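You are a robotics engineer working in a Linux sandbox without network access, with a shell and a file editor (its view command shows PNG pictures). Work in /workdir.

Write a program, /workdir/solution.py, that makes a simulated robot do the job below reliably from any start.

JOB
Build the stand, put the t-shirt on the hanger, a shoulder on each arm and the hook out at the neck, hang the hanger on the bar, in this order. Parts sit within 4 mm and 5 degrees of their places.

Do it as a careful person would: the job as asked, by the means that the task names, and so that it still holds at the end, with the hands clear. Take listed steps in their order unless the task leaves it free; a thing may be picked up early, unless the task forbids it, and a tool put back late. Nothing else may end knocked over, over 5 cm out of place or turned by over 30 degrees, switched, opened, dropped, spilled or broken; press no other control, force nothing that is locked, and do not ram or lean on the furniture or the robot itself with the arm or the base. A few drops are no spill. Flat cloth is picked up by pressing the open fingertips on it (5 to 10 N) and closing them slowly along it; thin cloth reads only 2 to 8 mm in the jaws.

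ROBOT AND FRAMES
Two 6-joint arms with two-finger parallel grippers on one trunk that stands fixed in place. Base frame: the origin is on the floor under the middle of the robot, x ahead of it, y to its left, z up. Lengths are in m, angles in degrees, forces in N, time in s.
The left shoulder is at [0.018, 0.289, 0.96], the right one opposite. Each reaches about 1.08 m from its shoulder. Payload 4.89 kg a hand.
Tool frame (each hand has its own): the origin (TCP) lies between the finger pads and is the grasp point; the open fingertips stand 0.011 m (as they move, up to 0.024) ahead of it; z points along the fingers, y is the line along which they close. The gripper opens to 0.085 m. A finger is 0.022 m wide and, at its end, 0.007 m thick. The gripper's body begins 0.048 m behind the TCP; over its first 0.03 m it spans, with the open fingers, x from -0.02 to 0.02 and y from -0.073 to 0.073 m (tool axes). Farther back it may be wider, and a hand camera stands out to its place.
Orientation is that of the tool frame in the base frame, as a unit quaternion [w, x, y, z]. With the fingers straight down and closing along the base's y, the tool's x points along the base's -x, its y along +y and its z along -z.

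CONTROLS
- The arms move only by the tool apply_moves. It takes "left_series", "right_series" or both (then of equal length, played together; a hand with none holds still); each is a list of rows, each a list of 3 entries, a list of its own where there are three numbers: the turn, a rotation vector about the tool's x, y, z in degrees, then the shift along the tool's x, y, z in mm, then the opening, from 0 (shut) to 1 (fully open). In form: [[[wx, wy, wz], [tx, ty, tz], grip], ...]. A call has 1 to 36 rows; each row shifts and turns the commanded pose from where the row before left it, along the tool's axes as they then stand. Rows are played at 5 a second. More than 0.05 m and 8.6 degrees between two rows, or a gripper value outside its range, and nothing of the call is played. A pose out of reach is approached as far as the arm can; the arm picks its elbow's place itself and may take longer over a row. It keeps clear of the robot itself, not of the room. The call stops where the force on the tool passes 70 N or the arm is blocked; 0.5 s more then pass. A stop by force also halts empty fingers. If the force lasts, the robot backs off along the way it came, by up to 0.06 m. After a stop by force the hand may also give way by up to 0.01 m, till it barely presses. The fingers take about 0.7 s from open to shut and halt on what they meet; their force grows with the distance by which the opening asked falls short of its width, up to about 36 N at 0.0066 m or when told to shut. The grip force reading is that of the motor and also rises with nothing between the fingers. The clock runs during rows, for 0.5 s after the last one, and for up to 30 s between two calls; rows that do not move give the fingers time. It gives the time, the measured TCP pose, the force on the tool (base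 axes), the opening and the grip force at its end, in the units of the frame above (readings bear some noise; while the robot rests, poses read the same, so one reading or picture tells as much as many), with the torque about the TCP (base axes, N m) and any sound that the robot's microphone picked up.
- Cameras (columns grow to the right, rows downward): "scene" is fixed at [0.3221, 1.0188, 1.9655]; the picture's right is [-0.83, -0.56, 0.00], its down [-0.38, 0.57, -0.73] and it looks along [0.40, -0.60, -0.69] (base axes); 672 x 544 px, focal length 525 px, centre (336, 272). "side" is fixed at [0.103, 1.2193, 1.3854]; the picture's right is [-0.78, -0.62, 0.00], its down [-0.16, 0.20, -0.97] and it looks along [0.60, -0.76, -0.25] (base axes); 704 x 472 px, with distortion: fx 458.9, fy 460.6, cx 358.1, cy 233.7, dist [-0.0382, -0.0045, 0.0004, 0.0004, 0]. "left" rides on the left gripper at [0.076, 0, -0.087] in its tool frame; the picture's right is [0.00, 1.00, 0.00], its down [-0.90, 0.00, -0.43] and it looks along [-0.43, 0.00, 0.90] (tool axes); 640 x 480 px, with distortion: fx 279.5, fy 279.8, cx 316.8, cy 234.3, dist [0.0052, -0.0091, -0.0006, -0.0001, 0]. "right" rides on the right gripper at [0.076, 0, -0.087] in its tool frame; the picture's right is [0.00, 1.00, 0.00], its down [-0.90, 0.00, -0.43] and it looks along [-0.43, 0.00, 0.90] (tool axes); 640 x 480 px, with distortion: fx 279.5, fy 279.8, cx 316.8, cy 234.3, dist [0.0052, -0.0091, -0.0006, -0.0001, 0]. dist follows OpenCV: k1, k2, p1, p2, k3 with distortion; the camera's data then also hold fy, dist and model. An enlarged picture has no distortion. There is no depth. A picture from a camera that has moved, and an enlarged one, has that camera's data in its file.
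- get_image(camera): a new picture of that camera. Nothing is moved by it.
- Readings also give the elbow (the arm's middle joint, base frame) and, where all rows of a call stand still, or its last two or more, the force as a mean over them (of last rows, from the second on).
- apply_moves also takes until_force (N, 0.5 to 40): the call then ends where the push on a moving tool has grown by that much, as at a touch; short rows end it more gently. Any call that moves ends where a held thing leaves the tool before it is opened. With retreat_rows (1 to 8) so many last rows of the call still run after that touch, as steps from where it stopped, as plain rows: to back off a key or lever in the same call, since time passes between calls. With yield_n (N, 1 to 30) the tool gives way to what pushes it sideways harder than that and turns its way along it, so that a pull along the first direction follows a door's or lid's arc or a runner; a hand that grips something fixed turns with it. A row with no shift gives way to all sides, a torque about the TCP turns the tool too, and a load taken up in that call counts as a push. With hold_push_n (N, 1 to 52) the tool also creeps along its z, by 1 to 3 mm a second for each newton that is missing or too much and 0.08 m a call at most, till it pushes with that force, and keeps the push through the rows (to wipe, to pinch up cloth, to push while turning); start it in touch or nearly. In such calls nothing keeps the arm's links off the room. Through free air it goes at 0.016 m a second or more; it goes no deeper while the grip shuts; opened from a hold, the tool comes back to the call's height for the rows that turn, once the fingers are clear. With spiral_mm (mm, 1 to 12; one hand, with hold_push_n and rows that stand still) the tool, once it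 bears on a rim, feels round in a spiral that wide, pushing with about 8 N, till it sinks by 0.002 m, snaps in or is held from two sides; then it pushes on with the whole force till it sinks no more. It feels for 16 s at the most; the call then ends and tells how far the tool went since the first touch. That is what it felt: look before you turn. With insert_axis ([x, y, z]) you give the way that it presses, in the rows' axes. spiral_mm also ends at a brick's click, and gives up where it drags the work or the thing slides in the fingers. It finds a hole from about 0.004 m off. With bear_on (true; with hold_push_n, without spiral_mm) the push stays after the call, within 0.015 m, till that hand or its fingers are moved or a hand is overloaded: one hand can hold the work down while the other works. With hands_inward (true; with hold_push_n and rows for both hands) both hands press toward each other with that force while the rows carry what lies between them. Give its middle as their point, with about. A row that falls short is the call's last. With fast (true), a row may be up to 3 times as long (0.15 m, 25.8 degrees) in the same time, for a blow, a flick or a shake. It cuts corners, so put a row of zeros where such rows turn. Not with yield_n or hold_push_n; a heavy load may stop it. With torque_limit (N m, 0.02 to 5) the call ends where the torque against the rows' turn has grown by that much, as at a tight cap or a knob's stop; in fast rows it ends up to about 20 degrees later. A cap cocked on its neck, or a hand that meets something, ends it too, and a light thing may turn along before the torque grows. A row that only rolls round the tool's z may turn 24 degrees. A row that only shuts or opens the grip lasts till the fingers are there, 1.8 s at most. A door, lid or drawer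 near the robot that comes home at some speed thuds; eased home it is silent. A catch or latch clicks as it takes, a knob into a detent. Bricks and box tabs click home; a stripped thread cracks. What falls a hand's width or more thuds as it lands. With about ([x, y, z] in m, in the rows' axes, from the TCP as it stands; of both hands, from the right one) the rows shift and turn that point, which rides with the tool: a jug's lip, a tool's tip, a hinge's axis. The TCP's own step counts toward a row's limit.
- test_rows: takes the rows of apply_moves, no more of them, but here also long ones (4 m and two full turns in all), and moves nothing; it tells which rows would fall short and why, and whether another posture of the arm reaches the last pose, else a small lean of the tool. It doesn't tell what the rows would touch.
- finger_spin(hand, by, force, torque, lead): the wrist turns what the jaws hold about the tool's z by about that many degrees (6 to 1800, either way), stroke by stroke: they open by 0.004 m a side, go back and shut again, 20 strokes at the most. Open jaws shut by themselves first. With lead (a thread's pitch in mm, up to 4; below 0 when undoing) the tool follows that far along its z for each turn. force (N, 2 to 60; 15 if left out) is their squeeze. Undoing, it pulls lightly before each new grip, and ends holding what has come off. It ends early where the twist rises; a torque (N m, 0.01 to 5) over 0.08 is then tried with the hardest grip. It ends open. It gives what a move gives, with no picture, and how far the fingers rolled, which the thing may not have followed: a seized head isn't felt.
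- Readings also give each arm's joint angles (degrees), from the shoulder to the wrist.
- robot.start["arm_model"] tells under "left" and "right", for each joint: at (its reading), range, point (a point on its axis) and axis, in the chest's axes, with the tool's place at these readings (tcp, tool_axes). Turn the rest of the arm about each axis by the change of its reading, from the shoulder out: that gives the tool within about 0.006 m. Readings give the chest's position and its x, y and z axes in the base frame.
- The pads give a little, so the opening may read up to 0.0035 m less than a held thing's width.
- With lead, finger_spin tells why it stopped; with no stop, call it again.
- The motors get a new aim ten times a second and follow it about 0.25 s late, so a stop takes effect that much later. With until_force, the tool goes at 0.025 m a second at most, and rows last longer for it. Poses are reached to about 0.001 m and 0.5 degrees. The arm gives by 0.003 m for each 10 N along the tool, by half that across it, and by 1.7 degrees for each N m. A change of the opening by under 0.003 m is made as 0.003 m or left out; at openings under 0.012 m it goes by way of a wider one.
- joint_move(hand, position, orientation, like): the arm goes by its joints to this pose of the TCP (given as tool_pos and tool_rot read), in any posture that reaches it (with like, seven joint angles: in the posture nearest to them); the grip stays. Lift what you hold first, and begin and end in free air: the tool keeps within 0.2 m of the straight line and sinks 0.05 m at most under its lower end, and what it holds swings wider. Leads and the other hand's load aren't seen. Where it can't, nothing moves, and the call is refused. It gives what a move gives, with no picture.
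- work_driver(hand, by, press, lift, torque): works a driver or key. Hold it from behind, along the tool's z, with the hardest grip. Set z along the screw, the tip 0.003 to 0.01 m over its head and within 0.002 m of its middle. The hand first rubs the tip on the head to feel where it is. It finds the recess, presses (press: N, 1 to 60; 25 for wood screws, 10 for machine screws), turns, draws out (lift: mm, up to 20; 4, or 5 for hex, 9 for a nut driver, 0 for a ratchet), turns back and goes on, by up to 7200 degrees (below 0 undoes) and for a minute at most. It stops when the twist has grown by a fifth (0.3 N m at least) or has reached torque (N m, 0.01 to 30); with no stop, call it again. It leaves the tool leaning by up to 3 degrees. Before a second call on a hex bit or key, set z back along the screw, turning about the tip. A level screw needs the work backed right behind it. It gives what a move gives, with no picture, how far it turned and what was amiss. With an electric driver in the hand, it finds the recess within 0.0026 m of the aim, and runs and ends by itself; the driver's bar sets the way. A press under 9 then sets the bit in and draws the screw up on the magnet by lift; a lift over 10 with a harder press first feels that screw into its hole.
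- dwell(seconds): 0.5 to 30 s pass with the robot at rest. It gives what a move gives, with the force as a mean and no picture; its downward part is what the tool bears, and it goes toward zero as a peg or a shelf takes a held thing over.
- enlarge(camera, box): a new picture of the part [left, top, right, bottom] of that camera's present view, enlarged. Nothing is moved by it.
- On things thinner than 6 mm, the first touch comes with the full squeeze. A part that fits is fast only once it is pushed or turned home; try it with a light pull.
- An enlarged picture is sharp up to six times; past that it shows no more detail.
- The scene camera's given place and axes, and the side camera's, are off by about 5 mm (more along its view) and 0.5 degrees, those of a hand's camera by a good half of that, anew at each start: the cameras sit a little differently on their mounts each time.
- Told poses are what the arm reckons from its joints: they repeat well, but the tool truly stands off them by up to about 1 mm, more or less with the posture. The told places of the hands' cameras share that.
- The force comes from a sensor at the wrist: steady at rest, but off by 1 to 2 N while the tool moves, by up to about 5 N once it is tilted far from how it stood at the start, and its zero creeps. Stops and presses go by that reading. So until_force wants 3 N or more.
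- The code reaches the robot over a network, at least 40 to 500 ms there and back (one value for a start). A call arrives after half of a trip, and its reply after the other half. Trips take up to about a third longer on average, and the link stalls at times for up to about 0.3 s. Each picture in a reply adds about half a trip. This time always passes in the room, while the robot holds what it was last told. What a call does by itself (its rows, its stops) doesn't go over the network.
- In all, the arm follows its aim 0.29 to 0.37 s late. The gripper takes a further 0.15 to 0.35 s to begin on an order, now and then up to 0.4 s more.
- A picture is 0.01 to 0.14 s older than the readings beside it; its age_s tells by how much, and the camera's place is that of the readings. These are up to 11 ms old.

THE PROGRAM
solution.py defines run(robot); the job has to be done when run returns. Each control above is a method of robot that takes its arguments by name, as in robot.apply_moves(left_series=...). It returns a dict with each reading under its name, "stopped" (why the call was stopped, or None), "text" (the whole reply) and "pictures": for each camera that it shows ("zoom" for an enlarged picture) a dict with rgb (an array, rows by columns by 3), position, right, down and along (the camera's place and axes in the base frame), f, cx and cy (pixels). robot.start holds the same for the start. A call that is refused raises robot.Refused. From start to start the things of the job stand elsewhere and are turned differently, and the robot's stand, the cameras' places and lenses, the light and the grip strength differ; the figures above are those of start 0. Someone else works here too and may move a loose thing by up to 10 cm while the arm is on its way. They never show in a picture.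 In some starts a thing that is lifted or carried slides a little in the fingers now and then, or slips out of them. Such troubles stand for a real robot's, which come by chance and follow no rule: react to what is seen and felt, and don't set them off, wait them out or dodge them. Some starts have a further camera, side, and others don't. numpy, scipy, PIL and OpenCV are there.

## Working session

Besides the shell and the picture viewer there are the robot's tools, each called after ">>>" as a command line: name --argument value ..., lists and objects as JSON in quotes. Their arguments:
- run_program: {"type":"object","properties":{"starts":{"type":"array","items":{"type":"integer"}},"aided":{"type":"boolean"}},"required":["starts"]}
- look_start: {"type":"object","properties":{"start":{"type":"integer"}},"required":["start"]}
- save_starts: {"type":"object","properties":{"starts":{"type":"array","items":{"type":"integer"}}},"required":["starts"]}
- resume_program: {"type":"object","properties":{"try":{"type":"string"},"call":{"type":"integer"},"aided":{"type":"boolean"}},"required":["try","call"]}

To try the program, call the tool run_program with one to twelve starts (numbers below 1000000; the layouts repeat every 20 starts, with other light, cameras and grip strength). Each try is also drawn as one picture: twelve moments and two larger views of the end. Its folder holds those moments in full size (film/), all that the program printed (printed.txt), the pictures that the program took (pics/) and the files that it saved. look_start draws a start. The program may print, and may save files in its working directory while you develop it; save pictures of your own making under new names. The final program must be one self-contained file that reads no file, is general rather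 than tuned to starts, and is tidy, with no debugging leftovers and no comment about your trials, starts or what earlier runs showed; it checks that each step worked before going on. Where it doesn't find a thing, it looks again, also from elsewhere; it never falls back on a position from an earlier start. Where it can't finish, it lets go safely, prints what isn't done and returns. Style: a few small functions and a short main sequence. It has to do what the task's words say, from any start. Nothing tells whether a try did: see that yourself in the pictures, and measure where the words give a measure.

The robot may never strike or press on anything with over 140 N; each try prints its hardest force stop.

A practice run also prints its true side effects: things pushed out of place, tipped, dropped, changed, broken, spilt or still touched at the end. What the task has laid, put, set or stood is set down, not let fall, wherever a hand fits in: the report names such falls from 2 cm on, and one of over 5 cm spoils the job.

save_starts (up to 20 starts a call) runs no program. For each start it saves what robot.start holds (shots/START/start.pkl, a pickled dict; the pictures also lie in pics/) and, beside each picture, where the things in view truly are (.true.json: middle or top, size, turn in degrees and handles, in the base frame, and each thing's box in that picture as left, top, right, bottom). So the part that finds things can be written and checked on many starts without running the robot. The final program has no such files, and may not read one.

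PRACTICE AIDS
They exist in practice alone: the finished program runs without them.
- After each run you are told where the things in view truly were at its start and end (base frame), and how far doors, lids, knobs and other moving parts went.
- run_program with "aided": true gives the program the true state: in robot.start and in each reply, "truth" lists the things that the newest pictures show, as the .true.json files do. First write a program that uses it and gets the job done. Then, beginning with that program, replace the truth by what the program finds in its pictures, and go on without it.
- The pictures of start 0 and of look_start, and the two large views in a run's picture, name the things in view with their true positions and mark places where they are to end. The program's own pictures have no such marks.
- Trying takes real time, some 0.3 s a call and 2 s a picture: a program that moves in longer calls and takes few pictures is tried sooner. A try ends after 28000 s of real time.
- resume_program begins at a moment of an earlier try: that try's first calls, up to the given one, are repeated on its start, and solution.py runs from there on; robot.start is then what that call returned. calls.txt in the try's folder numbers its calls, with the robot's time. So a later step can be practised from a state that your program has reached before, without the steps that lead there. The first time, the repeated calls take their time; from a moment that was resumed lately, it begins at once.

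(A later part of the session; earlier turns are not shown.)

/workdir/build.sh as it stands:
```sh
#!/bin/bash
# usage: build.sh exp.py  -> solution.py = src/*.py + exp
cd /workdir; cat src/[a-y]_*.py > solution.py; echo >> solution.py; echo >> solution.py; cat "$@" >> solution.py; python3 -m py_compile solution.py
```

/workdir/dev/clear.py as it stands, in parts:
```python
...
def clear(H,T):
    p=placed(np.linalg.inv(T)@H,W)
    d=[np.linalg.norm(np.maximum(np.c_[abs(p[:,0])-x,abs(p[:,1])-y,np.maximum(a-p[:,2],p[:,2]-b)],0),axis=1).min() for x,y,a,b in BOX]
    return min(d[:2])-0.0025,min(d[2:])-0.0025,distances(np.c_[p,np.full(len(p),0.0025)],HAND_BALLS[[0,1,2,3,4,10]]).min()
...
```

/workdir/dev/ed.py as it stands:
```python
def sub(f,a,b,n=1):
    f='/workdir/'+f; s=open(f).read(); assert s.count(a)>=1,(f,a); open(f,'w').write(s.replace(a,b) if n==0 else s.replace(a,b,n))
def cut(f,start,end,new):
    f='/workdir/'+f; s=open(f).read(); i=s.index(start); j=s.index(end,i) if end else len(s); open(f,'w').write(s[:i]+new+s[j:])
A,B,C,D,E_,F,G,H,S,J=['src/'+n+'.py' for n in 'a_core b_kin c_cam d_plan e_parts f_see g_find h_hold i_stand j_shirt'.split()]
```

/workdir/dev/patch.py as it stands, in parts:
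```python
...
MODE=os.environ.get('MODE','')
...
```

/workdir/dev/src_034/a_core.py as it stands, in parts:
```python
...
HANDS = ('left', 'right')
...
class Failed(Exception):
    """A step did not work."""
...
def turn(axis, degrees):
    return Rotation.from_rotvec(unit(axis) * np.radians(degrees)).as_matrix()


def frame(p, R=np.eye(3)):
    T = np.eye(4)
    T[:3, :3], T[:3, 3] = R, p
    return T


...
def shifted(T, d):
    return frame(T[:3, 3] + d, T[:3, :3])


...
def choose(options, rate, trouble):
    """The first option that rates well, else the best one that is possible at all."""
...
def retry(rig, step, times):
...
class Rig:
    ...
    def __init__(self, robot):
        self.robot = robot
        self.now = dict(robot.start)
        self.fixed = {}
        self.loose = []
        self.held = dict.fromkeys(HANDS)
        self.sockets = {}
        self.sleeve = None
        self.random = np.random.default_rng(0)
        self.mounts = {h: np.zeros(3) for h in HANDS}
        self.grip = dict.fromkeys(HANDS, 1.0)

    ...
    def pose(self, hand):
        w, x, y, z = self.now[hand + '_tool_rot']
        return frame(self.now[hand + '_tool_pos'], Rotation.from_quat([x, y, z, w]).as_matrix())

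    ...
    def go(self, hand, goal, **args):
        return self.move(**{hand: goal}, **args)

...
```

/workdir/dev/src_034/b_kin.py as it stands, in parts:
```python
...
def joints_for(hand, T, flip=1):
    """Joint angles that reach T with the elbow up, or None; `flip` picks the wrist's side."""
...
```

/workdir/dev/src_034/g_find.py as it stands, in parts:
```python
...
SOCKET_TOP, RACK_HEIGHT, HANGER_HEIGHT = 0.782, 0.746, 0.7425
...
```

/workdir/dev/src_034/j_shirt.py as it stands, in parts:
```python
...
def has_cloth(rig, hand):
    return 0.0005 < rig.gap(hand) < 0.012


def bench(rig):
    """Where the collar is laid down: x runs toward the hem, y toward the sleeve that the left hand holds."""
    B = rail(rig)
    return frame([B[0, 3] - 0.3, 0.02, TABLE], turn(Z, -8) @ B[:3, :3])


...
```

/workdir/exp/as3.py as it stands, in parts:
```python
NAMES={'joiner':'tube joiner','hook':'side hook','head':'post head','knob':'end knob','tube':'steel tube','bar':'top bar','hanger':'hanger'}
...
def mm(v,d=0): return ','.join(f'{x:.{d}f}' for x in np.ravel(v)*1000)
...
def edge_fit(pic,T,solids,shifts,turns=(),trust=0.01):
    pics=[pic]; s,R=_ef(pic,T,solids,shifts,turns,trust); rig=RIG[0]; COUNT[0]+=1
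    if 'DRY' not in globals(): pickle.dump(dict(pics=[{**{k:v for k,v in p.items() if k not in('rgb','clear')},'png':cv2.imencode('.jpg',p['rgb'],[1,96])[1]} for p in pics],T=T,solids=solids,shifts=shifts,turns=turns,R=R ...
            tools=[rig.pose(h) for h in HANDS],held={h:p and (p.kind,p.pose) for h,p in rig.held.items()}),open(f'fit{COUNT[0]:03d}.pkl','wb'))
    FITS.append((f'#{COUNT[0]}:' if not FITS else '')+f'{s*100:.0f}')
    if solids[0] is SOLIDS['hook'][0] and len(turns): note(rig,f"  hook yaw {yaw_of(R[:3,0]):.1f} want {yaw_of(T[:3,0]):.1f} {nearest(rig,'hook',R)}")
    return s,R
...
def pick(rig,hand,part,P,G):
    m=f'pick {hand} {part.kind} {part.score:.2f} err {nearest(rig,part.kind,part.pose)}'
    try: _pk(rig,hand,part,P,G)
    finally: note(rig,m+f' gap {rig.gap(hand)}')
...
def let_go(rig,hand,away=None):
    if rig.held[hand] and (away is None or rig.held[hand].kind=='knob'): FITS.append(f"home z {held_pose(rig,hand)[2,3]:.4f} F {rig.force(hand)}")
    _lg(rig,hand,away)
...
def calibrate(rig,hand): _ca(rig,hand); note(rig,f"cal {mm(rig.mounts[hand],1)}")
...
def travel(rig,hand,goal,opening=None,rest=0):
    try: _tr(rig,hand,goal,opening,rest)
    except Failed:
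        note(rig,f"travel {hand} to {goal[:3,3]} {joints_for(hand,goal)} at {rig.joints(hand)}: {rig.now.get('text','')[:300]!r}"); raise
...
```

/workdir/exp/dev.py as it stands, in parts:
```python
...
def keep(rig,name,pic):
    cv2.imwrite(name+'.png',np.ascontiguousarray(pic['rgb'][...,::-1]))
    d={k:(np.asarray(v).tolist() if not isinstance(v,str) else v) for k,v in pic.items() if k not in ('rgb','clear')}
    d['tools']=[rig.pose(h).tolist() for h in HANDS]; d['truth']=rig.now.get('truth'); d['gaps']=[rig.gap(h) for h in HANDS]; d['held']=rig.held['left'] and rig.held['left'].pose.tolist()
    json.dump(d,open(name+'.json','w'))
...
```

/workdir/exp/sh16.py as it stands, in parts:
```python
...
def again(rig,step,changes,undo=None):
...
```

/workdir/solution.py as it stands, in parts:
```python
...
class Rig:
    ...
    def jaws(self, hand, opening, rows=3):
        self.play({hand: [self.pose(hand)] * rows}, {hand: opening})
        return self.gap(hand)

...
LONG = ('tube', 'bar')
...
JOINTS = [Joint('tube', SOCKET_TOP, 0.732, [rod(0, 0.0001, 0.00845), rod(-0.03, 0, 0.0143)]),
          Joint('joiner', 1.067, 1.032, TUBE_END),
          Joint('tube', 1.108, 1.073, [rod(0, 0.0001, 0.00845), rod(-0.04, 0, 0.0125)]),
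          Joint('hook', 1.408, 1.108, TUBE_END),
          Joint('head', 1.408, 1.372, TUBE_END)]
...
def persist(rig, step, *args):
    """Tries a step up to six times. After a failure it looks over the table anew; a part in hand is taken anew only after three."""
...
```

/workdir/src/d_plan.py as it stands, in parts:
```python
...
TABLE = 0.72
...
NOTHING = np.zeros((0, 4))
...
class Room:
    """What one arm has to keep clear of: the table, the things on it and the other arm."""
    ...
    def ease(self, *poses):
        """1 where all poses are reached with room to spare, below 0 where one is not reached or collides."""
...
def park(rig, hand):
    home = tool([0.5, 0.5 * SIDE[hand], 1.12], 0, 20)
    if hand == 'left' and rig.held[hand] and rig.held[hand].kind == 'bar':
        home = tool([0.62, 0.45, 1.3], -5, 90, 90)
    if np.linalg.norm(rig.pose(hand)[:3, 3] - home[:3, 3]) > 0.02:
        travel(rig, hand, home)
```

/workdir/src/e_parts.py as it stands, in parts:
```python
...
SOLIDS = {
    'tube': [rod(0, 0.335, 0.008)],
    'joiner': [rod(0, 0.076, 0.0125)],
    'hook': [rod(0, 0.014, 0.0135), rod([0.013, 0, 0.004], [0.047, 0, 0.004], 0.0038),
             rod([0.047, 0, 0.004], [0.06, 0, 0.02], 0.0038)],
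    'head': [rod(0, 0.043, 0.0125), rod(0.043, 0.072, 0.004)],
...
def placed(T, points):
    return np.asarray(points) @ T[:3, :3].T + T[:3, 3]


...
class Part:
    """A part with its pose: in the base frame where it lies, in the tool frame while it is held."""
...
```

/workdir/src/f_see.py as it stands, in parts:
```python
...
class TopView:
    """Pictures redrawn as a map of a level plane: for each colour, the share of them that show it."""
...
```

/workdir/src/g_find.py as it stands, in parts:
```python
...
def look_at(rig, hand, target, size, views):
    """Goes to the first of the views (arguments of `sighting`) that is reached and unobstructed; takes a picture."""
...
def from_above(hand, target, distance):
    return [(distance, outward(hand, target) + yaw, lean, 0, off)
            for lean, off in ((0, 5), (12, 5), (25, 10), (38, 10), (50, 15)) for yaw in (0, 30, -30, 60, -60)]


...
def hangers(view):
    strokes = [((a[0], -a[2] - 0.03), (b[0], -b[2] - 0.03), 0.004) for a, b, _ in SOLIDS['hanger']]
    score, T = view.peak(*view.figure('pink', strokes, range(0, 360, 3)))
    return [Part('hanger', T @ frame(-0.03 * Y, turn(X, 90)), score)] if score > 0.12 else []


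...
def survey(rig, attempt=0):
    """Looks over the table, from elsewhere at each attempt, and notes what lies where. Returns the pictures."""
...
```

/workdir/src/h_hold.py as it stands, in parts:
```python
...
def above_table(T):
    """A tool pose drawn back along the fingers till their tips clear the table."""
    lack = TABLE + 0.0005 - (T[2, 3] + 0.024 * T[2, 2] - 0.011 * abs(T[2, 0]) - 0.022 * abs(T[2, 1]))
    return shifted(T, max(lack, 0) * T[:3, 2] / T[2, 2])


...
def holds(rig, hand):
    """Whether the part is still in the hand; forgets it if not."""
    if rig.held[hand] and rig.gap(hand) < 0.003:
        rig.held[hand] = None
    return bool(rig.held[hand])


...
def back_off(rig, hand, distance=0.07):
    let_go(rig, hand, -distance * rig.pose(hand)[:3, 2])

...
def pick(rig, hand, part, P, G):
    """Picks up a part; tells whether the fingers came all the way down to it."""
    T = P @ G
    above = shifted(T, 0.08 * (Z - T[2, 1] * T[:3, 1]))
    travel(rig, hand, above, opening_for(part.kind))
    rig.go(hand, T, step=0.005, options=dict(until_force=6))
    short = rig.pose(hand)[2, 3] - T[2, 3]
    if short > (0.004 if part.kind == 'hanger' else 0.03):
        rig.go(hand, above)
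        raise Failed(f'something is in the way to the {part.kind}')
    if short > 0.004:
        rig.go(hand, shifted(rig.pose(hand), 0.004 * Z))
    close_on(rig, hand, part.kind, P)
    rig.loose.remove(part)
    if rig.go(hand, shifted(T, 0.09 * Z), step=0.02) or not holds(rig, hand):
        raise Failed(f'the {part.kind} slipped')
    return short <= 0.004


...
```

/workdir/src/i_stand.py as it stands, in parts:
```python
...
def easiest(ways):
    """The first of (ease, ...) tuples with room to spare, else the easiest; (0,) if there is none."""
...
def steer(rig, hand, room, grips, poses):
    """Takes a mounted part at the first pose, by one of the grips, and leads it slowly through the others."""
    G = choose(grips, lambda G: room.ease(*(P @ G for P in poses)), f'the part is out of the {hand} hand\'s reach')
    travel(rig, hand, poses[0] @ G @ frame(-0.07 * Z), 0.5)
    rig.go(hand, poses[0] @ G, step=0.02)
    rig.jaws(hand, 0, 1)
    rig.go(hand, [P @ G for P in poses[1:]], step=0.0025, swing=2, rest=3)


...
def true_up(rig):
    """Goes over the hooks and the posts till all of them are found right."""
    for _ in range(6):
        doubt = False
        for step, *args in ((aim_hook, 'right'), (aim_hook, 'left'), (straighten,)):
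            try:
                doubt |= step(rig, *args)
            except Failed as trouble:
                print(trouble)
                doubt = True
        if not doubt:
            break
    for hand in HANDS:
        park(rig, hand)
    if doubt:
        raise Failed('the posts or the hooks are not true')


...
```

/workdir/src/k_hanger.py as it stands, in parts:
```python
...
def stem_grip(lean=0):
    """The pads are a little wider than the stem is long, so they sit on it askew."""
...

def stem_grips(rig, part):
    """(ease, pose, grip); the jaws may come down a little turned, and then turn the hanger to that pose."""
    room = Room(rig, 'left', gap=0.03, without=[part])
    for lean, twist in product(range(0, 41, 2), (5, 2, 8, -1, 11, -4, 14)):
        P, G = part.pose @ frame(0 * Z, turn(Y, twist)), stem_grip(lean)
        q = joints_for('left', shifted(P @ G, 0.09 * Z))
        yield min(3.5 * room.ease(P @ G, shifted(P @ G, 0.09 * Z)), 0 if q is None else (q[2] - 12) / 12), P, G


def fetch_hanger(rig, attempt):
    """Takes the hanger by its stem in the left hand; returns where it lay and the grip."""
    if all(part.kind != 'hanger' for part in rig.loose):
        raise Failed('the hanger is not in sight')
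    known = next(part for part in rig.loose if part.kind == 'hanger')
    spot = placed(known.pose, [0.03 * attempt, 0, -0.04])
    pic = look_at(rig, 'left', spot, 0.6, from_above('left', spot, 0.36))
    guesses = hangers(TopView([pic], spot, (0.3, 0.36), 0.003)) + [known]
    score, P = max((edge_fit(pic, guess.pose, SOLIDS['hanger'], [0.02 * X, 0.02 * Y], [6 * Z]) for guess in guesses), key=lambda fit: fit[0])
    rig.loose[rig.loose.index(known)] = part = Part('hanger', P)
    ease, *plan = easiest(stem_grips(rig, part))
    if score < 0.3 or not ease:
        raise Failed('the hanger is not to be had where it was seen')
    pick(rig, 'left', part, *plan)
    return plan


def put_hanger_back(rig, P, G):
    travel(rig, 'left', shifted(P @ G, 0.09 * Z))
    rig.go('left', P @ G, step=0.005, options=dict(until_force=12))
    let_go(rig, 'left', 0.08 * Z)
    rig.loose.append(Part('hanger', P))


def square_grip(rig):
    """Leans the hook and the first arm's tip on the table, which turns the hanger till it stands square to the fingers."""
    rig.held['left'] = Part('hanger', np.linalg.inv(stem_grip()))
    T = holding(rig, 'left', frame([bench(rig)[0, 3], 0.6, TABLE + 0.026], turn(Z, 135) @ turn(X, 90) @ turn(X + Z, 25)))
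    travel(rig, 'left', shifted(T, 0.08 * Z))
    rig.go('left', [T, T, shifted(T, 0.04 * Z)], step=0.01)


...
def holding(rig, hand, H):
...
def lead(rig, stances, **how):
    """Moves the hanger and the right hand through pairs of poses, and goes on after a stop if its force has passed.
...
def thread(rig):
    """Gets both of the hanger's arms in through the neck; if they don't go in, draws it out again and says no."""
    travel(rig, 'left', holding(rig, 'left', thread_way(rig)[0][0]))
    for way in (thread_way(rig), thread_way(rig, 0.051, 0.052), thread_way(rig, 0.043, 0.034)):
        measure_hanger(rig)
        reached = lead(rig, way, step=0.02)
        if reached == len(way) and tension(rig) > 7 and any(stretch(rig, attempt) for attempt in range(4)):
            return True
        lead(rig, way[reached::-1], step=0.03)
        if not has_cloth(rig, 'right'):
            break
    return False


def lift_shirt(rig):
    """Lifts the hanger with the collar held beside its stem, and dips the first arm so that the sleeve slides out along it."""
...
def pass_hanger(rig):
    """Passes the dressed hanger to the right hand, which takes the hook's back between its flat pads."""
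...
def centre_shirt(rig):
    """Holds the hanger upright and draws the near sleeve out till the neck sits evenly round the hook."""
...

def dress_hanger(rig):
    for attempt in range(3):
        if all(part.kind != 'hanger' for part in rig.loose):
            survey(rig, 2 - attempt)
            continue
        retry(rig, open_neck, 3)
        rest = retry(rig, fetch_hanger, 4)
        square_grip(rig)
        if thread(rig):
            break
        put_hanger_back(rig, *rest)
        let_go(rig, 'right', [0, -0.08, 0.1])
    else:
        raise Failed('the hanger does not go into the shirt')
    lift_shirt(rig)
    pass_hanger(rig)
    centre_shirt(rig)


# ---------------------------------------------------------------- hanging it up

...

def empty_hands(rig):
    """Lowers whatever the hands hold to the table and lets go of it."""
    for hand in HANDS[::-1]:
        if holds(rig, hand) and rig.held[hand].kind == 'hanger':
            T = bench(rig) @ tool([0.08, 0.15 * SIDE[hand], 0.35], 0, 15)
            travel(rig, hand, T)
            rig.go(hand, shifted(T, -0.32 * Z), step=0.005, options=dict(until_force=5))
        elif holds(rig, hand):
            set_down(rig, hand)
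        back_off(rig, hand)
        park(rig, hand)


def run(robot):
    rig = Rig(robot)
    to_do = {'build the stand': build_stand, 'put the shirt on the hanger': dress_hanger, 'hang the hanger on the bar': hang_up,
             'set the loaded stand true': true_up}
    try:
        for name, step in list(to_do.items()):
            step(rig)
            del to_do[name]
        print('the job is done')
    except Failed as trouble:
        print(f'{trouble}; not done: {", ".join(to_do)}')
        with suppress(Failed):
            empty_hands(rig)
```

```bash
cd /workdir && for d in 026_start16 028_start101 028_start112 028_start113 028_start114 029_start200 029_start207 029_start209 029_start215 024_start24; do echo "== $d"; grep -B2 -A3 "stop stopped.*left the tool" runs/$d/log.txt | cut -c11-170; done
```

```text
== 026_start16
t=21.9]    stop None ['heard: thud'] 
t=31.3]    stop None ['heard: thud, thud'] 
t=39.1]    stop stopped in row 10 (left hand): the held thing left the tool; the commanded pose is now the measured one ['heard: thud'] 
t=52.3]    stop None ['heard: thud, thud'] 
t=60.4]    stop stopped in row 10 (left hand): the held thing left the tool; the commanded pose is now the measured one ['heard: thud, thud, thud, thud'] 
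t=62.3]    stop None ['heard: thud'] 
t=74.6]    stop None ['heard: thud, thud'] 
t=84.5]    stop None ['heard: thud'] 
== 028_start101
t=46.1]    stop None ['heard: thud, thud'] 
t=58.5]    stop None ['heard: thud, thud'] 
t=65.6]    stop stopped in row 3 (right hand): the held thing left the tool; the commanded pose is now the measured one [] 
t=77.0]    stop None ['heard: thud, thud'] 
t=87.1]    stop None ['heard: thud, thud'] 
t=117.9] sleeve err [1,1,-1] 
== 028_start112
t=1.8] cal 0.8,-1.1,3.4 #1:78
t=3.4] cal -0.7,1.1,0.6 #2:77
t=19.2]    stop stopped in row 3 (left hand): the held thing left the tool; the commanded pose is now the measured one [] 
t=31.6]    stop None ['heard: thud'] 
t=41.6]    stop None ['heard: thud, thud'] 
t=52.2]    stop None ['heard: thud, thud'] 
== 028_start113
t=31.6]    stop None ['heard: thud, thud'] 
t=45.1]    stop None ['heard: thud, thud'] 
t=52.5]    stop stopped in row 3 (right hand): the held thing left the tool; the commanded pose is now the measured one [] 
t=63.8]    stop None ['heard: thud, thud, thud, thud'] 
t=73.8]    stop None ['heard: thud'] 
t=85.2]    stop None ['heard: thud'] 
== 028_start114
t=1.1] cal -0.2,-3.1,2.0 #1:76
t=3.2] cal -0.2,-0.5,2.0 #2:78
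t=19.9]    stop stopped in row 3 (left hand): the held thing left the tool; the commanded pose is now the measured one [] 
t=31.9]    stop None ['heard: thud, thud'] 
t=40.7]    stop stopped in row 3 (left hand): the held thing left the tool; the commanded pose is now the measured one [] 
t=53.9]    stop None ['heard: thud'] 
t=65.5]    stop None ['heard: thud'] 
t=67.5]    stop None ['heard: thud, thud, thud, thud'] 
== 029_start200
t=144.6] d gaps 0.002 0.0017 F [-0.3  2.6  2.9] neckR [-29,-2,10] sl ['-28,64,-63', '-13,110,-245', '-90,47,-218', '-26,75,312'] 
t=155.2] !! the collar slipped; trying again 
t=158.2]    stop stopped in row 12 (left hand): the held thing left the tool; the commanded pose is now the measured one [] 
t=158.2] !! the sleeve slipped; trying again 
t=177.3] !! the shirt is not in sight; trying again 
t=197.3] !! the shirt is not in sight; trying again 
== 029_start207
t=32.0]    stop None ['heard: thud'] 
t=34.1]    stop None ['heard: thud'] 
t=39.4]    stop stopped in row 3 (left hand): the held thing left the tool; the commanded pose is now the measured one [] 
t=50.8]    stop None ['heard: thud, thud, thud'] 
t=77.2]    stop None ['heard: thud, thud'] 
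t=87.2]    stop None ['heard: thud, thud'] 
== 029_start209
t=23.6]    stop None ['heard: thud, thud'] 
t=25.6]    stop None ['heard: thud'] 
t=31.9]    stop stopped in row 3 (left hand): the held thing left the tool; the commanded pose is now the measured one [] 
t=50.3]    stop None ['heard: thud, thud'] 
t=60.7]    stop None ['heard: thud, thud'] 
t=70.4]    stop None ['heard: thud, thud'] 
== 029_start215
t=52.3]    stop None ['heard: thud, thud, thud'] 
t=67.3]    stop None ['heard: thud, thud'] 
t=74.4]    stop stopped in row 3 (right hand): the held thing left the tool; the commanded pose is now the measured one [] 
t=116.2] sleeve err [1,-2,-1] 
t=141.3] neck err [3,0,1] [1.02 1.13 1.36] (-60,59,-1) (-60,59,-1) (-60,59,-1)
t=143.9] c gaps 0.0021 0.0229 F [-0.5  0.7  3.8] neckR [0,-2,42] sl ['-11,85,-91', '-6,129,-272', '-71,45,-243', '-5,89,277'] 
== 024_start24
t=547.4] == left hook [3,-2,2] y96 t5 home z 1.1073 F [3.6 0.3 0.9]
t=610.2] pick left hook 0.90 err [-2,1,-0] y-19 t2 gap 0.0269 
t=612.5]    stop stopped in row 8 (left hand): the held thing left the tool; the commanded pose is now the measured one ['heard: thud'] 
t=612.5] travel left to [0.6556 0.0061 1.1419] [ 20.2918  20.2345  72.4101 109.2359  78.6449 -33.348 ] at [  7.7  24.9  85.6 126.7  80.1 -31.6]: 'clock: 612.5\n
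t=612.5] !! the left hand did not get there: stopped in row 8 (left hand): the held thing left the tool; the commanded pose is now the measured one; trying agai
t=656.3] pick left hook 0.91 err [-1,-1,-0] y21 t2 gap 0.0269 

t=1087.4]   mouth [-0.0,1.8,-0.1] end [7.2,-10.8,-6.8] 2.8deg #63:0.44 #64:0.54 #65:0.52 #66:0.59 #67:0.81 #68:0.49
t=1097.1] !! the bar is not seen where it should be; trying again #69:0.63 #70:0.63 #71:0.10 #72:0.44
t=1137.9]    stop stopped in row 19 (left hand): the held thing left the tool; the commanded pose is now the measured one ['heard: thud'] 
t=1137.9] travel left to [0.6408 0.1603 1.2768] [ 14.8277   1.9429 111.915  192.4673  97.5068 -86.6731] at [ 13.8   1.3 112.  190.8  97.5 -85.5]: 'clock: 1137.9
t=1137.9] !! the left hand did not get there: stopped in row 19 (left hand): the held thing left the tool; the commanded pose is now the measured one; trying ag
t=1144.3]    stop None ['heard: thud, thud, thud'] 
```

```bash
cd /workdir && cat > /tmp/e.py <<'E'
exec(open('dev/ed.py').read()); K='src/k_hanger.py'
sub(A,"        self.sleeve = None\n","        self.sleeve = self.hanger_rest = None\n")
cut(K,"def stem_grips(","def square_grip(",'''def stem_grips(rig, part):
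    """(ease, pose, grip); the jaws may come down a little turned, and then turn the hanger to that pose."""
    room = Room(rig, 'left', gap=0.03, without=[part, 'shirt'])
    for lean, twist in product(range(0, 41, 2), (5, 2, 8, -1, 11, -4, 14)):
        P = part.pose @ frame(0 * Z, turn(Y, twist))
        T = above_table(P @ stem_grip(lean))
        q = joints_for('left', shifted(T, 0.09 * Z))
        yield min(3.5 * room.ease(T, shifted(T, 0.09 * Z)), 0 if q is None else (q[2] - 12) / 12), P, np.linalg.inv(P) @ T


def find_hanger(rig, attempt):
    """Looks at the hanger from close by. It lies on its rest or, if it has slipped from the hand, on the table."""
    known = next((part for part in rig.loose if part.kind == 'hanger'), None)
    if not known:
        raise Failed('the hanger is not in sight')
    spot = placed(known.pose, [0.03 * attempt, 0, -0.04])
    pic = look_at(rig, 'left', spot, 0.6, from_above('left', spot, 0.36))
    levels = [HANGER_HEIGHT] + [TABLE + 0.003] * (rig.hanger_rest is not None)
    guesses = [known] + [part for z in levels for part in hangers(TopView([pic], [*spot[:2], z], (0.3, 0.36), 0.003))]
    score, P = max((edge_fit(pic, guess.pose, SOLIDS['hanger'], [0.02 * X, 0.02 * Y], [6 * Z]) for guess in guesses), key=lambda fit: fit[0])
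    rig.loose[rig.loose.index(known)] = part = Part('hanger', P)
    if score < 0.3:
        raise Failed('the hanger is not where it was seen')
    return part


def fetch_hanger(rig, attempt):
    """Takes the hanger by its stem in the left hand. Only on its rest do the fingers reach far enough round the stem."""
    part = find_hanger(rig, attempt)
    ease, *plan = easiest(stem_grips(rig, part))
    if not ease:
        raise Failed('the hanger is out of reach')
    clean = pick(rig, 'left', part, *plan)
    if rig.hanger_rest is None:
        rig.hanger_rest = plan[0]
    if not clean or part.pose[2, 3] < HANGER_HEIGHT - 0.01:
        put_hanger_back(rig)
        raise Failed('the left hand has no firm hold of the hanger')


def put_hanger_back(rig):
    T = holding(rig, 'left', rig.hanger_rest)
    travel(rig, 'left', shifted(T, 0.07 * Z))
    rig.go('left', T, step=0.005, options=dict(until_force=12))
    let_go(rig, 'left', 0.06 * Z)
    rig.loose.append(Part('hanger', rig.hanger_rest))


''')
sub(H,"if short > (0.004 if part.kind == 'hanger' else 0.03):","if short > 0.03:")
sub(K,"if they don't go in, draws it out again and says no.","if they don't go in, draws it out again.")
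sub(K,"""            return True
        lead(rig, way[reached::-1], step=0.03)
        if not has_cloth(rig, 'right'):
            break
    return False""","""            return
        lead(rig, way[reached::-1], step=0.03)
        if not has_cloth(rig, 'right'):
            break
    raise Failed('the hanger does not go into the shirt')""")
cut(K,"def dress_hanger(","# ---------------------------------------------------------------- hanging it up",'''def insert_hanger(rig, attempt):
    for look in range(3):
        if all(part.kind != 'hanger' for part in rig.loose):
            survey(rig, 2 - look)
    retry(rig, open_neck, 3)
    try:
        retry(rig, fetch_hanger, 4)
        square_grip(rig)
        thread(rig)
    except Failed:
        if holds(rig, 'left'):
            put_hanger_back(rig)
        let_go(rig, 'right', [0, -0.08, 0.1])
        raise


def dress_hanger(rig):
    retry(rig, insert_hanger, 3)
    lift_shirt(rig)
    pass_hanger(rig)
    centre_shirt(rig)


''')
cut(K,"def empty_hands(","def run(",'''def lay_hanger_down(rig, hand):
    room = Room(rig, hand, load=NOTHING, without=['shirt'])
    spots = (bench(rig) @ frame([x, 0, 0.12], turn(Z, yaw) @ turn(X, 55)) for x in (0.12, 0.08) for yaw in (80, 60, 40))
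    T = choose((holding(rig, hand, H) for H in spots), room.ease, 'no room to lay the hanger down')
    travel(rig, hand, shifted(T, [-0.08, 0, 0.4]))
    rig.go(hand, T, step=0.03)
    rig.go(hand, shifted(T, -0.06 * Z), step=0.004, options=dict(until_force=8))


def empty_hands(rig):
    """Lowers whatever the hands hold to the table and lets go of it."""
    for hand in sorted(HANDS, key=lambda hand: holds(rig, hand)):
        if holds(rig, hand):
            (lay_hanger_down if rig.held[hand].kind == 'hanger' else set_down)(rig, hand)
        back_off(rig, hand)
        park(rig, hand)


''')
sub(S,"step=0.0025, swing=2, rest=3)","step=0.0025, swing=2, rest=8)")
sub(S,"""    for _ in range(6):
        doubt = False""","""    for _ in range(9):
        doubt = False""")
E
python3 /tmp/e.py; ./build.sh exp/dev.py exp/as3.py exp/full1.py
MODE=adjust N=900 python3 dev/fake.py 0 1 6 9 | sed -f /tmp/F.sed | sed -E -f /tmp/G.sed
MODE=nothread N=900 python3 dev/fake.py 0 6 | sed -f /tmp/F.sed | sed -E -f /tmp/G.sed
MODE=giveup:centre_shirt N=900 python3 dev/fake.py 0 1 6 9 | sed -f /tmp/F.sed | sed -E -f /tmp/G.sed
MODE=giveup:pass_hanger N=900 python3 dev/fake.py 0 1 6 9 | sed -f /tmp/F.sed | sed -E -f /tmp/G.sed
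```

```text
0 ok 529.0 calls 196 cpu 4 s 5; L PHB the left hand has no firm hold of the hanger; trying again
PHB the left hand has no firm hold of the hanger; trying again
PHB the left hand has no firm hold of the hanger; trying again
PHB the left hand has no firm hold of the hanger; trying again
H P CLOSE 0.007 left things 5; L PHB the left hand has no firm hold of the hanger; trying again
PHB the left hand has no firm hold of the hanger; trying again
PHB the left hand has no firm hold of the hanger; trying again
PHB the left hand has no firm hold of the hanger; not done: put the shirt on the hanger, hang the hanger on the bar, set the loaded stand true

1 ok 500.6 calls 192 cpu 4 nch_collar> L PHB the left hand has no firm hold of the hanger; trying again
PHB the left hand has no firm hold of the hanger; trying again
PHB the left hand has no firm hold of the hanger; trying again
PHB the left hand has no firm hold of the hanger; trying again
H P L PHB the left hand has no firm hold of the hanger; trying again
PHB the left hand has no firm hold of the hanger; trying again
PHB the left hand has no firm hold of the hanger; trying again
PHB the left hand has no firm hold of the hanger; not done: put the shirt on the hanger, hang the hanger on the bar, set the loaded stand true

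6 ok 504.3 calls 193 cpu 3 nch_collar> L PHB the left hand has no firm hold of the hanger; trying again
PHB the left hand has no firm hold of the hanger; trying again
PHB the left hand has no firm hold of the hanger; trying again
PHB the left hand has no firm hold of the hanger; trying again
H P L PHB the left hand has no firm hold of the hanger; trying again
PHB the left hand has no firm hold of the hanger; trying again
PHB the left hand has no firm hold of the hanger; trying again
PHB the left hand has no firm hold of the hanger; not done: put the shirt on the hanger, hang the hanger on the bar, set the loaded stand true

9 ok 491.4 calls 192 cpu 3 nch_collar> L PHB the left hand has no firm hold of the hanger; trying again
PHB the left hand has no firm hold of the hanger; trying again
PHB the left hand has no firm hold of the hanger; trying again
PHB the left hand has no firm hold of the hanger; trying again
H P L PHB the left hand has no firm hold of the hanger; trying again
PHB the left hand has no firm hold of the hanger; trying again
PHB the left hand has no firm hold of the hanger; trying again
PHB the left hand has no firm hold of the hanger; not done: put the shirt on the hanger, hang the hanger on the bar, set the loaded stand true

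0 ok 476.8 calls 182 cpu 3 s 5; L PHB the left hand has no firm hold of the hanger; trying again
PHB the left hand has no firm hold of the hanger; trying again
PHB the left hand has no firm hold of the hanger; trying again
PHB the left hand has no firm hold of the hanger; trying again
H P CLOSE 0.007 left things 5; L PHB the left hand has no firm hold of the hanger; trying again
PHB the left hand has no firm hold of the hanger; trying again
PHB the left hand has no firm hold of the hanger; trying again
PHB the left hand has no firm hold of the hanger; not done: put the shirt on the hanger, hang the hanger on the bar, set the loaded stand true

6 ok 452.4 calls 178 cpu 3 nch_collar> L PHB the left hand has no firm hold of the hanger; trying again
PHB the left hand has no firm hold of the hanger; trying again
PHB the left hand has no firm hold of the hanger; trying again
PHB the left hand has no firm hold of the hanger; trying again
H P L PHB the left hand has no firm hold of the hanger; trying again
PHB the left hand has no firm hold of the hanger; trying again
PHB the left hand has no firm hold of the hanger; trying again
PHB the left hand has no firm hold of the hanger; not done: put the shirt on the hanger, hang the hanger on the bar, set the loaded stand true

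0 ok 476.8 calls 182 cpu 3 s 5; L PHB the left hand has no firm hold of the hanger; trying again
PHB the left hand has no firm hold of the hanger; trying again
PHB the left hand has no firm hold of the hanger; trying again
PHB the left hand has no firm hold of the hanger; trying again
H P CLOSE 0.007 left things 5; L PHB the left hand has no firm hold of the hanger; trying again
PHB the left hand has no firm hold of the hanger; trying again
PHB the left hand has no firm hold of the hanger; trying again
PHB the left hand has no firm hold of the hanger; not done: put the shirt on the hanger, hang the hanger on the bar, set the loaded stand true

1 ok 454.8 calls 178 cpu 3 nch_collar> L PHB the left hand has no firm hold of the hanger; trying again
PHB the left hand has no firm hold of the hanger; trying again
PHB the left hand has no firm hold of the hanger; trying again
PHB the left hand has no firm hold of the hanger; trying again
H P L PHB the left hand has no firm hold of the hanger; trying again
PHB the left hand has no firm hold of the hanger; trying again
PHB the left hand has no firm hold of the hanger; trying again
PHB the left hand has no firm hold of the hanger; not done: put the shirt on the hanger, hang the hanger on the bar, set the loaded stand true

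6 ok 452.4 calls 178 cpu 3 nch_collar> L PHB the left hand has no firm hold of the hanger; trying again
PHB the left hand has no firm hold of the hanger; trying again
PHB the left hand has no firm hold of the hanger; trying again
PHB the left hand has no firm hold of the hanger; trying again
H P L PHB the left hand has no firm hold of the hanger; trying again
PHB the left hand has no firm hold of the hanger; trying again
PHB the left hand has no firm hold of the hanger; trying again
PHB the left hand has no firm hold of the hanger; not done: put the shirt on the hanger, hang the hanger on the bar, set the loaded stand true

9 ok 446.4 calls 178 cpu 3 nch_collar> L PHB the left hand has no firm hold of the hanger; trying again
PHB the left hand has no firm hold of the hanger; trying again
PHB the left hand has no firm hold of the hanger; trying again
PHB the left hand has no firm hold of the hanger; trying again
H P L PHB the left hand has no firm hold of the hanger; trying again
PHB the left hand has no firm hold of the hanger; trying again
PHB the left hand has no firm hold of the hanger; trying again
PHB the left hand has no firm hold of the hanger; not done: put the shirt on the hanger, hang the hanger on the bar, set the loaded stand true

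0 ok 476.8 calls 182 cpu 3 s 5; L PHB the left hand has no firm hold of the hanger; trying again
PHB the left hand has no firm hold of the hanger; trying again
PHB the left hand has no firm hold of the hanger; trying again
PHB the left hand has no firm hold of the hanger; trying again
H P CLOSE 0.007 left things 5; L PHB the left hand has no firm hold of the hanger; trying again
PHB the left hand has no firm hold of the hanger; trying again
PHB the left hand has no firm hold of the hanger; trying again
PHB the left hand has no firm hold of the hanger; not done: put the shirt on the hanger, hang the hanger on the bar, set the loaded stand true

1 ok 454.8 calls 178 cpu 3 nch_collar> L PHB the left hand has no firm hold of the hanger; trying again
PHB the left hand has no firm hold of the hanger; trying again
PHB the left hand has no firm hold of the hanger; trying again
PHB the left hand has no firm hold of the hanger; trying again
H P L PHB the left hand has no firm hold of the hanger; trying again
PHB the left hand has no firm hold of the hanger; trying again
PHB the left hand has no firm hold of the hanger; trying again
PHB the left hand has no firm hold of the hanger; not done: put the shirt on the hanger, hang the hanger on the bar, set the loaded stand true

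6 ok 452.4 calls 178 cpu 3 nch_collar> L PHB the left hand has no firm hold of the hanger; trying again
PHB the left hand has no firm hold of the hanger; trying again
PHB the left hand has no firm hold of the hanger; trying again
PHB the left hand has no firm hold of the hanger; trying again
H P L PHB the left hand has no firm hold of the hanger; trying again
PHB the left hand has no firm hold of the hanger; trying again
PHB the left hand has no firm hold of the hanger; trying again
PHB the left hand has no firm hold of the hanger; not done: put the shirt on the hanger, hang the hanger on the bar, set the loaded stand true

9 ok 446.4 calls 178 cpu 3 nch_collar> L PHB the left hand has no firm hold of the hanger; trying again
PHB the left hand has no firm hold of the hanger; trying again
PHB the left hand has no firm hold of the hanger; trying again
PHB the left hand has no firm hold of the hanger; trying again
H P L PHB the left hand has no firm hold of the hanger; trying again
PHB the left hand has no firm hold of the hanger; trying again
PHB the left hand has no firm hold of the hanger; trying again
PHB the left hand has no firm hold of the hanger; not done: put the shirt on the hanger, hang the hanger on the bar, set the loaded stand true
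```

```bash
cd /workdir && sed -i 's/    try: _pk(rig,hand,part,P,G)/    try: return _pk(rig,hand,part,P,G)/' exp/as3.py && ./build.sh exp/dev.py exp/as3.py exp/full1.py
dry() { m=$1; shift; MODE=$m N=${N:-330} python3 dev/fake.py "$@" | sed -f /tmp/F.sed | sed -E -f /tmp/G.sed; }; dry adjust 0 6; dry nothread 0;  dry giveup:centre_shirt 0 1 6 9; dry giveup:pass_hanger 0 1 6 9
```

```text
0 ok 316.1 calls 109 cpu 3 er> <hang_up> at 0.00 15 s <true_up> the job is done

6 ok 312.8 calls 110 cpu 2 er> <hang_up> at -0.00 5 s <true_up> the job is done

0 ok 306.7 calls 101 cpu 4  U X C s <hang_up> at 0.00 15 <true_up> the job is done

0 ok 144.5 calls 55 cpu 1 ; S T CLOSE 0.005 right trunk 0; U X test; not done: put the shirt on the hanger, hang the hanger on the bar, set the loaded stand true
CLOSE -0.016 right table 15; CLOSE -0.016 right table 0; CLOSE -0.01 right table 0; 
1 ok 144.7 calls 55 cpu 1 ; S T CLOSE -0.0 right trunk 0; U X test; not done: put the shirt on the hanger, hang the hanger on the bar, set the loaded stand true
CLOSE -0.013 right table 15; CLOSE -0.013 right table 0; CLOSE -0.007 right table 0; 
6 ok 146.1 calls 55 cpu 1 hanger> Q S T U X test; not done: put the shirt on the hanger, hang the hanger on the bar, set the loaded stand true
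CLOSE -0.019 right table 15; CLOSE -0.019 right table 0; CLOSE -0.015 right table 0; 
9 ok 144.1 calls 55 cpu 1 h_hanger> Q S T U X test; not done: put the shirt on the hanger, hang the hanger on the bar, set the loaded stand true
CLOSE -0.02 right table 14; CLOSE -0.02 right table 0; CLOSE -0.015 right table 0; 
0 ok 135.3 calls 49 cpu 1 L F Q CLOSE 0.006 left trunk 4; CLOSE -0.003 right trunk 16; S T CLOSE 0.005 right trunk 0; U test; not done: put the shirt on the hanger, hang the hanger on the bar, set the loaded stand true

1 ok 135.5 calls 49 cpu 1 ay_down> F Q CLOSE -0.002 left trunk 4; CLOSE -0.004 right trunk 17; S T CLOSE -0.0 right trunk 0; U test; not done: put the shirt on the hanger, hang the hanger on the bar, set the loaded stand true

6 ok 136.7 calls 49 cpu 1 H P L F Q S T U test; not done: put the shirt on the hanger, hang the hanger on the bar, set the loaded stand true

9 ok 135.1 calls 49 cpu 1 H P L F Q S T U test; not done: put the shirt on the hanger, hang the hanger on the bar, set the loaded stand true
```

```bash
cd /workdir && cat > /tmp/e.py <<'E'
exec(open('dev/ed.py').read()); K='src/k_hanger.py'
cut(K,"def lay_hanger_down(","def empty_hands(",'''def lay_hanger_down(rig, hand):
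    """Brings the hanger's lower wire to the table, with the hook as low as the hand can go."""
    room = Room(rig, hand, load=NOTHING, without=['shirt'])
    spots = (bench(rig) @ frame([0.04, 0, 0.012], turn(Z, yaw) @ turn(X, tilt)) @ frame(0.12 * Z) for tilt, yaw in product((75, 55, 40, 20), (80, 60)))
    T = choose((holding(rig, hand, H) for H in spots), room.ease, 'no room to lay the hanger down')
    travel(rig, hand, shifted(T, [-0.06, 0, 0.4]))
    rig.go(hand, T, step=0.02)


''')
E
python3 /tmp/e.py; ./build.sh exp/dev.py exp/as3.py exp/full1.py
cat > /tmp/dry.sh <<'E'
dry() { m=$1; shift; MODE=$m N=${N:-330} python3 dev/fake.py "$@" | sed -f /tmp/F.sed | sed -E -f /tmp/G.sed; }
E
. /tmp/dry.sh; N=200 dry giveup:centre_shirt 0 1 6 9; N=200 dry giveup:pass_hanger 0 1 6 9; N=100 dry full 0 1 2 6
```

```text
0 ok 141.6 calls 54 cpu 1  trunk 0; U X test; not done: put the shirt on the hanger, hang the hanger on the bar, set the loaded stand true

1 ok 141.8 calls 54 cpu 1  trunk 0; U X test; not done: put the shirt on the hanger, hang the hanger on the bar, set the loaded stand true

6 ok 143.8 calls 54 cpu 1 read> U X test; not done: put the shirt on the hanger, hang the hanger on the bar, set the loaded stand true

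9 ok 141.8 calls 54 cpu 1 read> U X test; not done: put the shirt on the hanger, hang the hanger on the bar, set the loaded stand true

0 ok 132.8 calls 48 cpu 1 read> CLOSE 0.005 right trunk 0; U test; not done: put the shirt on the hanger, hang the hanger on the bar, set the loaded stand true

1 ok 133.0 calls 48 cpu 1 hread> CLOSE -0.0 right trunk 0; U test; not done: put the shirt on the hanger, hang the hanger on the bar, set the loaded stand true

6 ok 134.6 calls 48 cpu 1 rm 2; U test; not done: put the shirt on the hanger, hang the hanger on the bar, set the loaded stand true
CLOSE 0.009 left things 20; CLOSE 0.009 left things 0; 
9 ok 132.6 calls 48 cpu 1 rm 2; U test; not done: put the shirt on the hanger, hang the hanger on the bar, set the loaded stand true
CLOSE 0.007 left things 20; CLOSE 0.007 left things 0; 
0 ok 944.2 calls 356 cpu 6 5 left things 0; <hang_up> at 0.00 15 <true_up> the job is done

1 ok 970.9 calls 365 cpu 7 25 left things 0; <hang_up> at 0.00 5 <true_up> the job is done

2 ok 959.0 calls 364 cpu 6 25 left things 0; <hang_up> at 0.00 5 <true_up> the job is done

6 ok 951.3 calls 363 cpu 6 25 left things 0; <hang_up> at 0.00 5 <true_up> the job is done
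```

```bash
cd /workdir && cat > exp/drop1.py <<'E'
T0=time.time(); CAP=32*60
class Late(Exception): pass
class Lost(Exception): pass
D=dict(arm=None,want=False,rng=None,check=None,seen={})
_note2=note
def note(rig,m):
    if m.startswith(('  mouth','  pecks','cal','== ','  hook yaw','travel')) or 'forced' in m or m.startswith('   stop None') or m.startswith(('pick','  not at')) and not D.get('talk'): FITS.clear(); return
    FITS.clear(); _note2(rig,m)
_Rig2=Rig
class Rig(_Rig2):
    def play(s,paths,grips=None,**o):
        h=D['arm']
        if h in paths and len(paths[h])>4:
            D['arm']=None; k=int(D['rng'].integers(4,min(len(paths[h]),14)+1)); kind=s.held[h].kind
            _Rig2.play(s,{h:paths[h][:k]},{h:[0]*(k-4)+[0.55]*4}); p=s.pose(h)[:3,3]; s.jaws(h,0,1)
            note(s,f'DROP {kind} at [{mm(p)}]'); D['check']=kind; D['talk']=1; return 'forced'
        return _Rig2.play(s,paths,grips,**o)
    def picture(s,*a):
        p=_Rig2.picture(s,*a); D['seen'].update({(t['name'],tuple(np.round(t['centre'],2))):t for t in s.now.get('truth',[])}); return p
_pk2=pick
def pick(rig,hand,part,P,G):
    if time.time()-T0>CAP: raise Late
    r=_pk2(rig,hand,part,P,G)
    if not r: note(rig,'  short')
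    if D['want'] and r: D['want']=False; D['arm']=hand
    return r
_sv2=survey
def survey(rig,attempt=0):
    if time.time()-T0>CAP: raise Late
    D['seen']={}; r=_sv2(rig,attempt); now=[t for t in D['seen'].values() if t['centre'][2]<0.85 and t['name'] not in('t-shirt',)]
    D['n']=D.get('n',0)+1
    if D['check']:
        moved=[t for t in now if not any(u['name']==t['name'] and np.linalg.norm(np.subtract(u['centre'],t['centre']))<0.008 for u in D['old'])]
        moved=[t for t in moved if t['name'] in NAMES.values() or 'rack' in t['name'] or 'base' in t['name']]
        note(rig,'  landed '+' '.join(f"{t['name'].split()[-1]}[{mm(t['centre'])}]y{t.get('yaw',0):.0f}t{t.get('tilt')}" for t in moved))
        kind,D['check']=D['check'],None; D['old']+=now
        if not any(t['name']==NAMES[kind] and t['centre'][2]>0.7 for t in moved) and kind not in LONG: raise Lost
    else: D['old']=D.get('old',[])+now
    if D['n']>9: raise Lost
    return r
_sd2=set_down
def set_down(rig,hand): note(rig,'  set down'); _sd2(rig,hand)
def trial(rig,step,*args):
    D.update(want=D['rng'].random()<0.4,n=0,talk=0)
    try:
        persist(rig,step,*args)
        if D['talk']: note(rig,'OK')
        return True
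    except (Lost,Failed) as e:
        note(rig,f'LOST {e} surveys {D["n"]}')
        if D['n']>1: keep(rig,f"lost{rig.now['clock']:.0f}",rig.picture('scene'))
        with suppress(Failed): empty_hands(rig)
        return False
def run(robot):
    np.set_printoptions(precision=2); rig=Rig(robot); D['rng']=np.random.default_rng(int(robot.start['pictures']['scene']['rgb'].sum()))
    try:
        for hand in HANDS: calibrate(rig,hand)
        retry(rig,survey,3); alive=set(HANDS)
        for joint,hand in product(JOINTS,HANDS):
            if hand in alive and not trial(rig,mount,hand,joint) and joint.kind!='hook': alive.remove(hand)
        if len(alive)==2 and trial(rig,mount_bar):
            for hand in HANDS: trial(rig,mount_knob,hand)
        D.update(want=False,n=0,talk=1); park(rig,'right'); retry(rig,fetch_hanger,4)
        travel(rig,'left',holding(rig,'left',frame([bench(rig)[0,3]+0.03,0.12,0.82],turn(Z,D['rng'].uniform(70,120))@turn(X,90)))); let_go(rig,'left',0.05*Z); note(rig,'DROP hanger'); D['check']='hanger'
        for look in range(3):
            if all(p.kind!='hanger' for p in rig.loose): survey(rig,2-look)
        retry(rig,fetch_hanger,4); put_hanger_back(rig); note(rig,'OK'); park(rig,'left')
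    except (Late,Lost,Failed) as e: note(rig,f'END {e!r}')
E
./build.sh exp/dev.py exp/as3.py exp/drop1.py; python3 -c "import ast;ast.parse(open('solution.py').read())"
```

```text
(no output)
```

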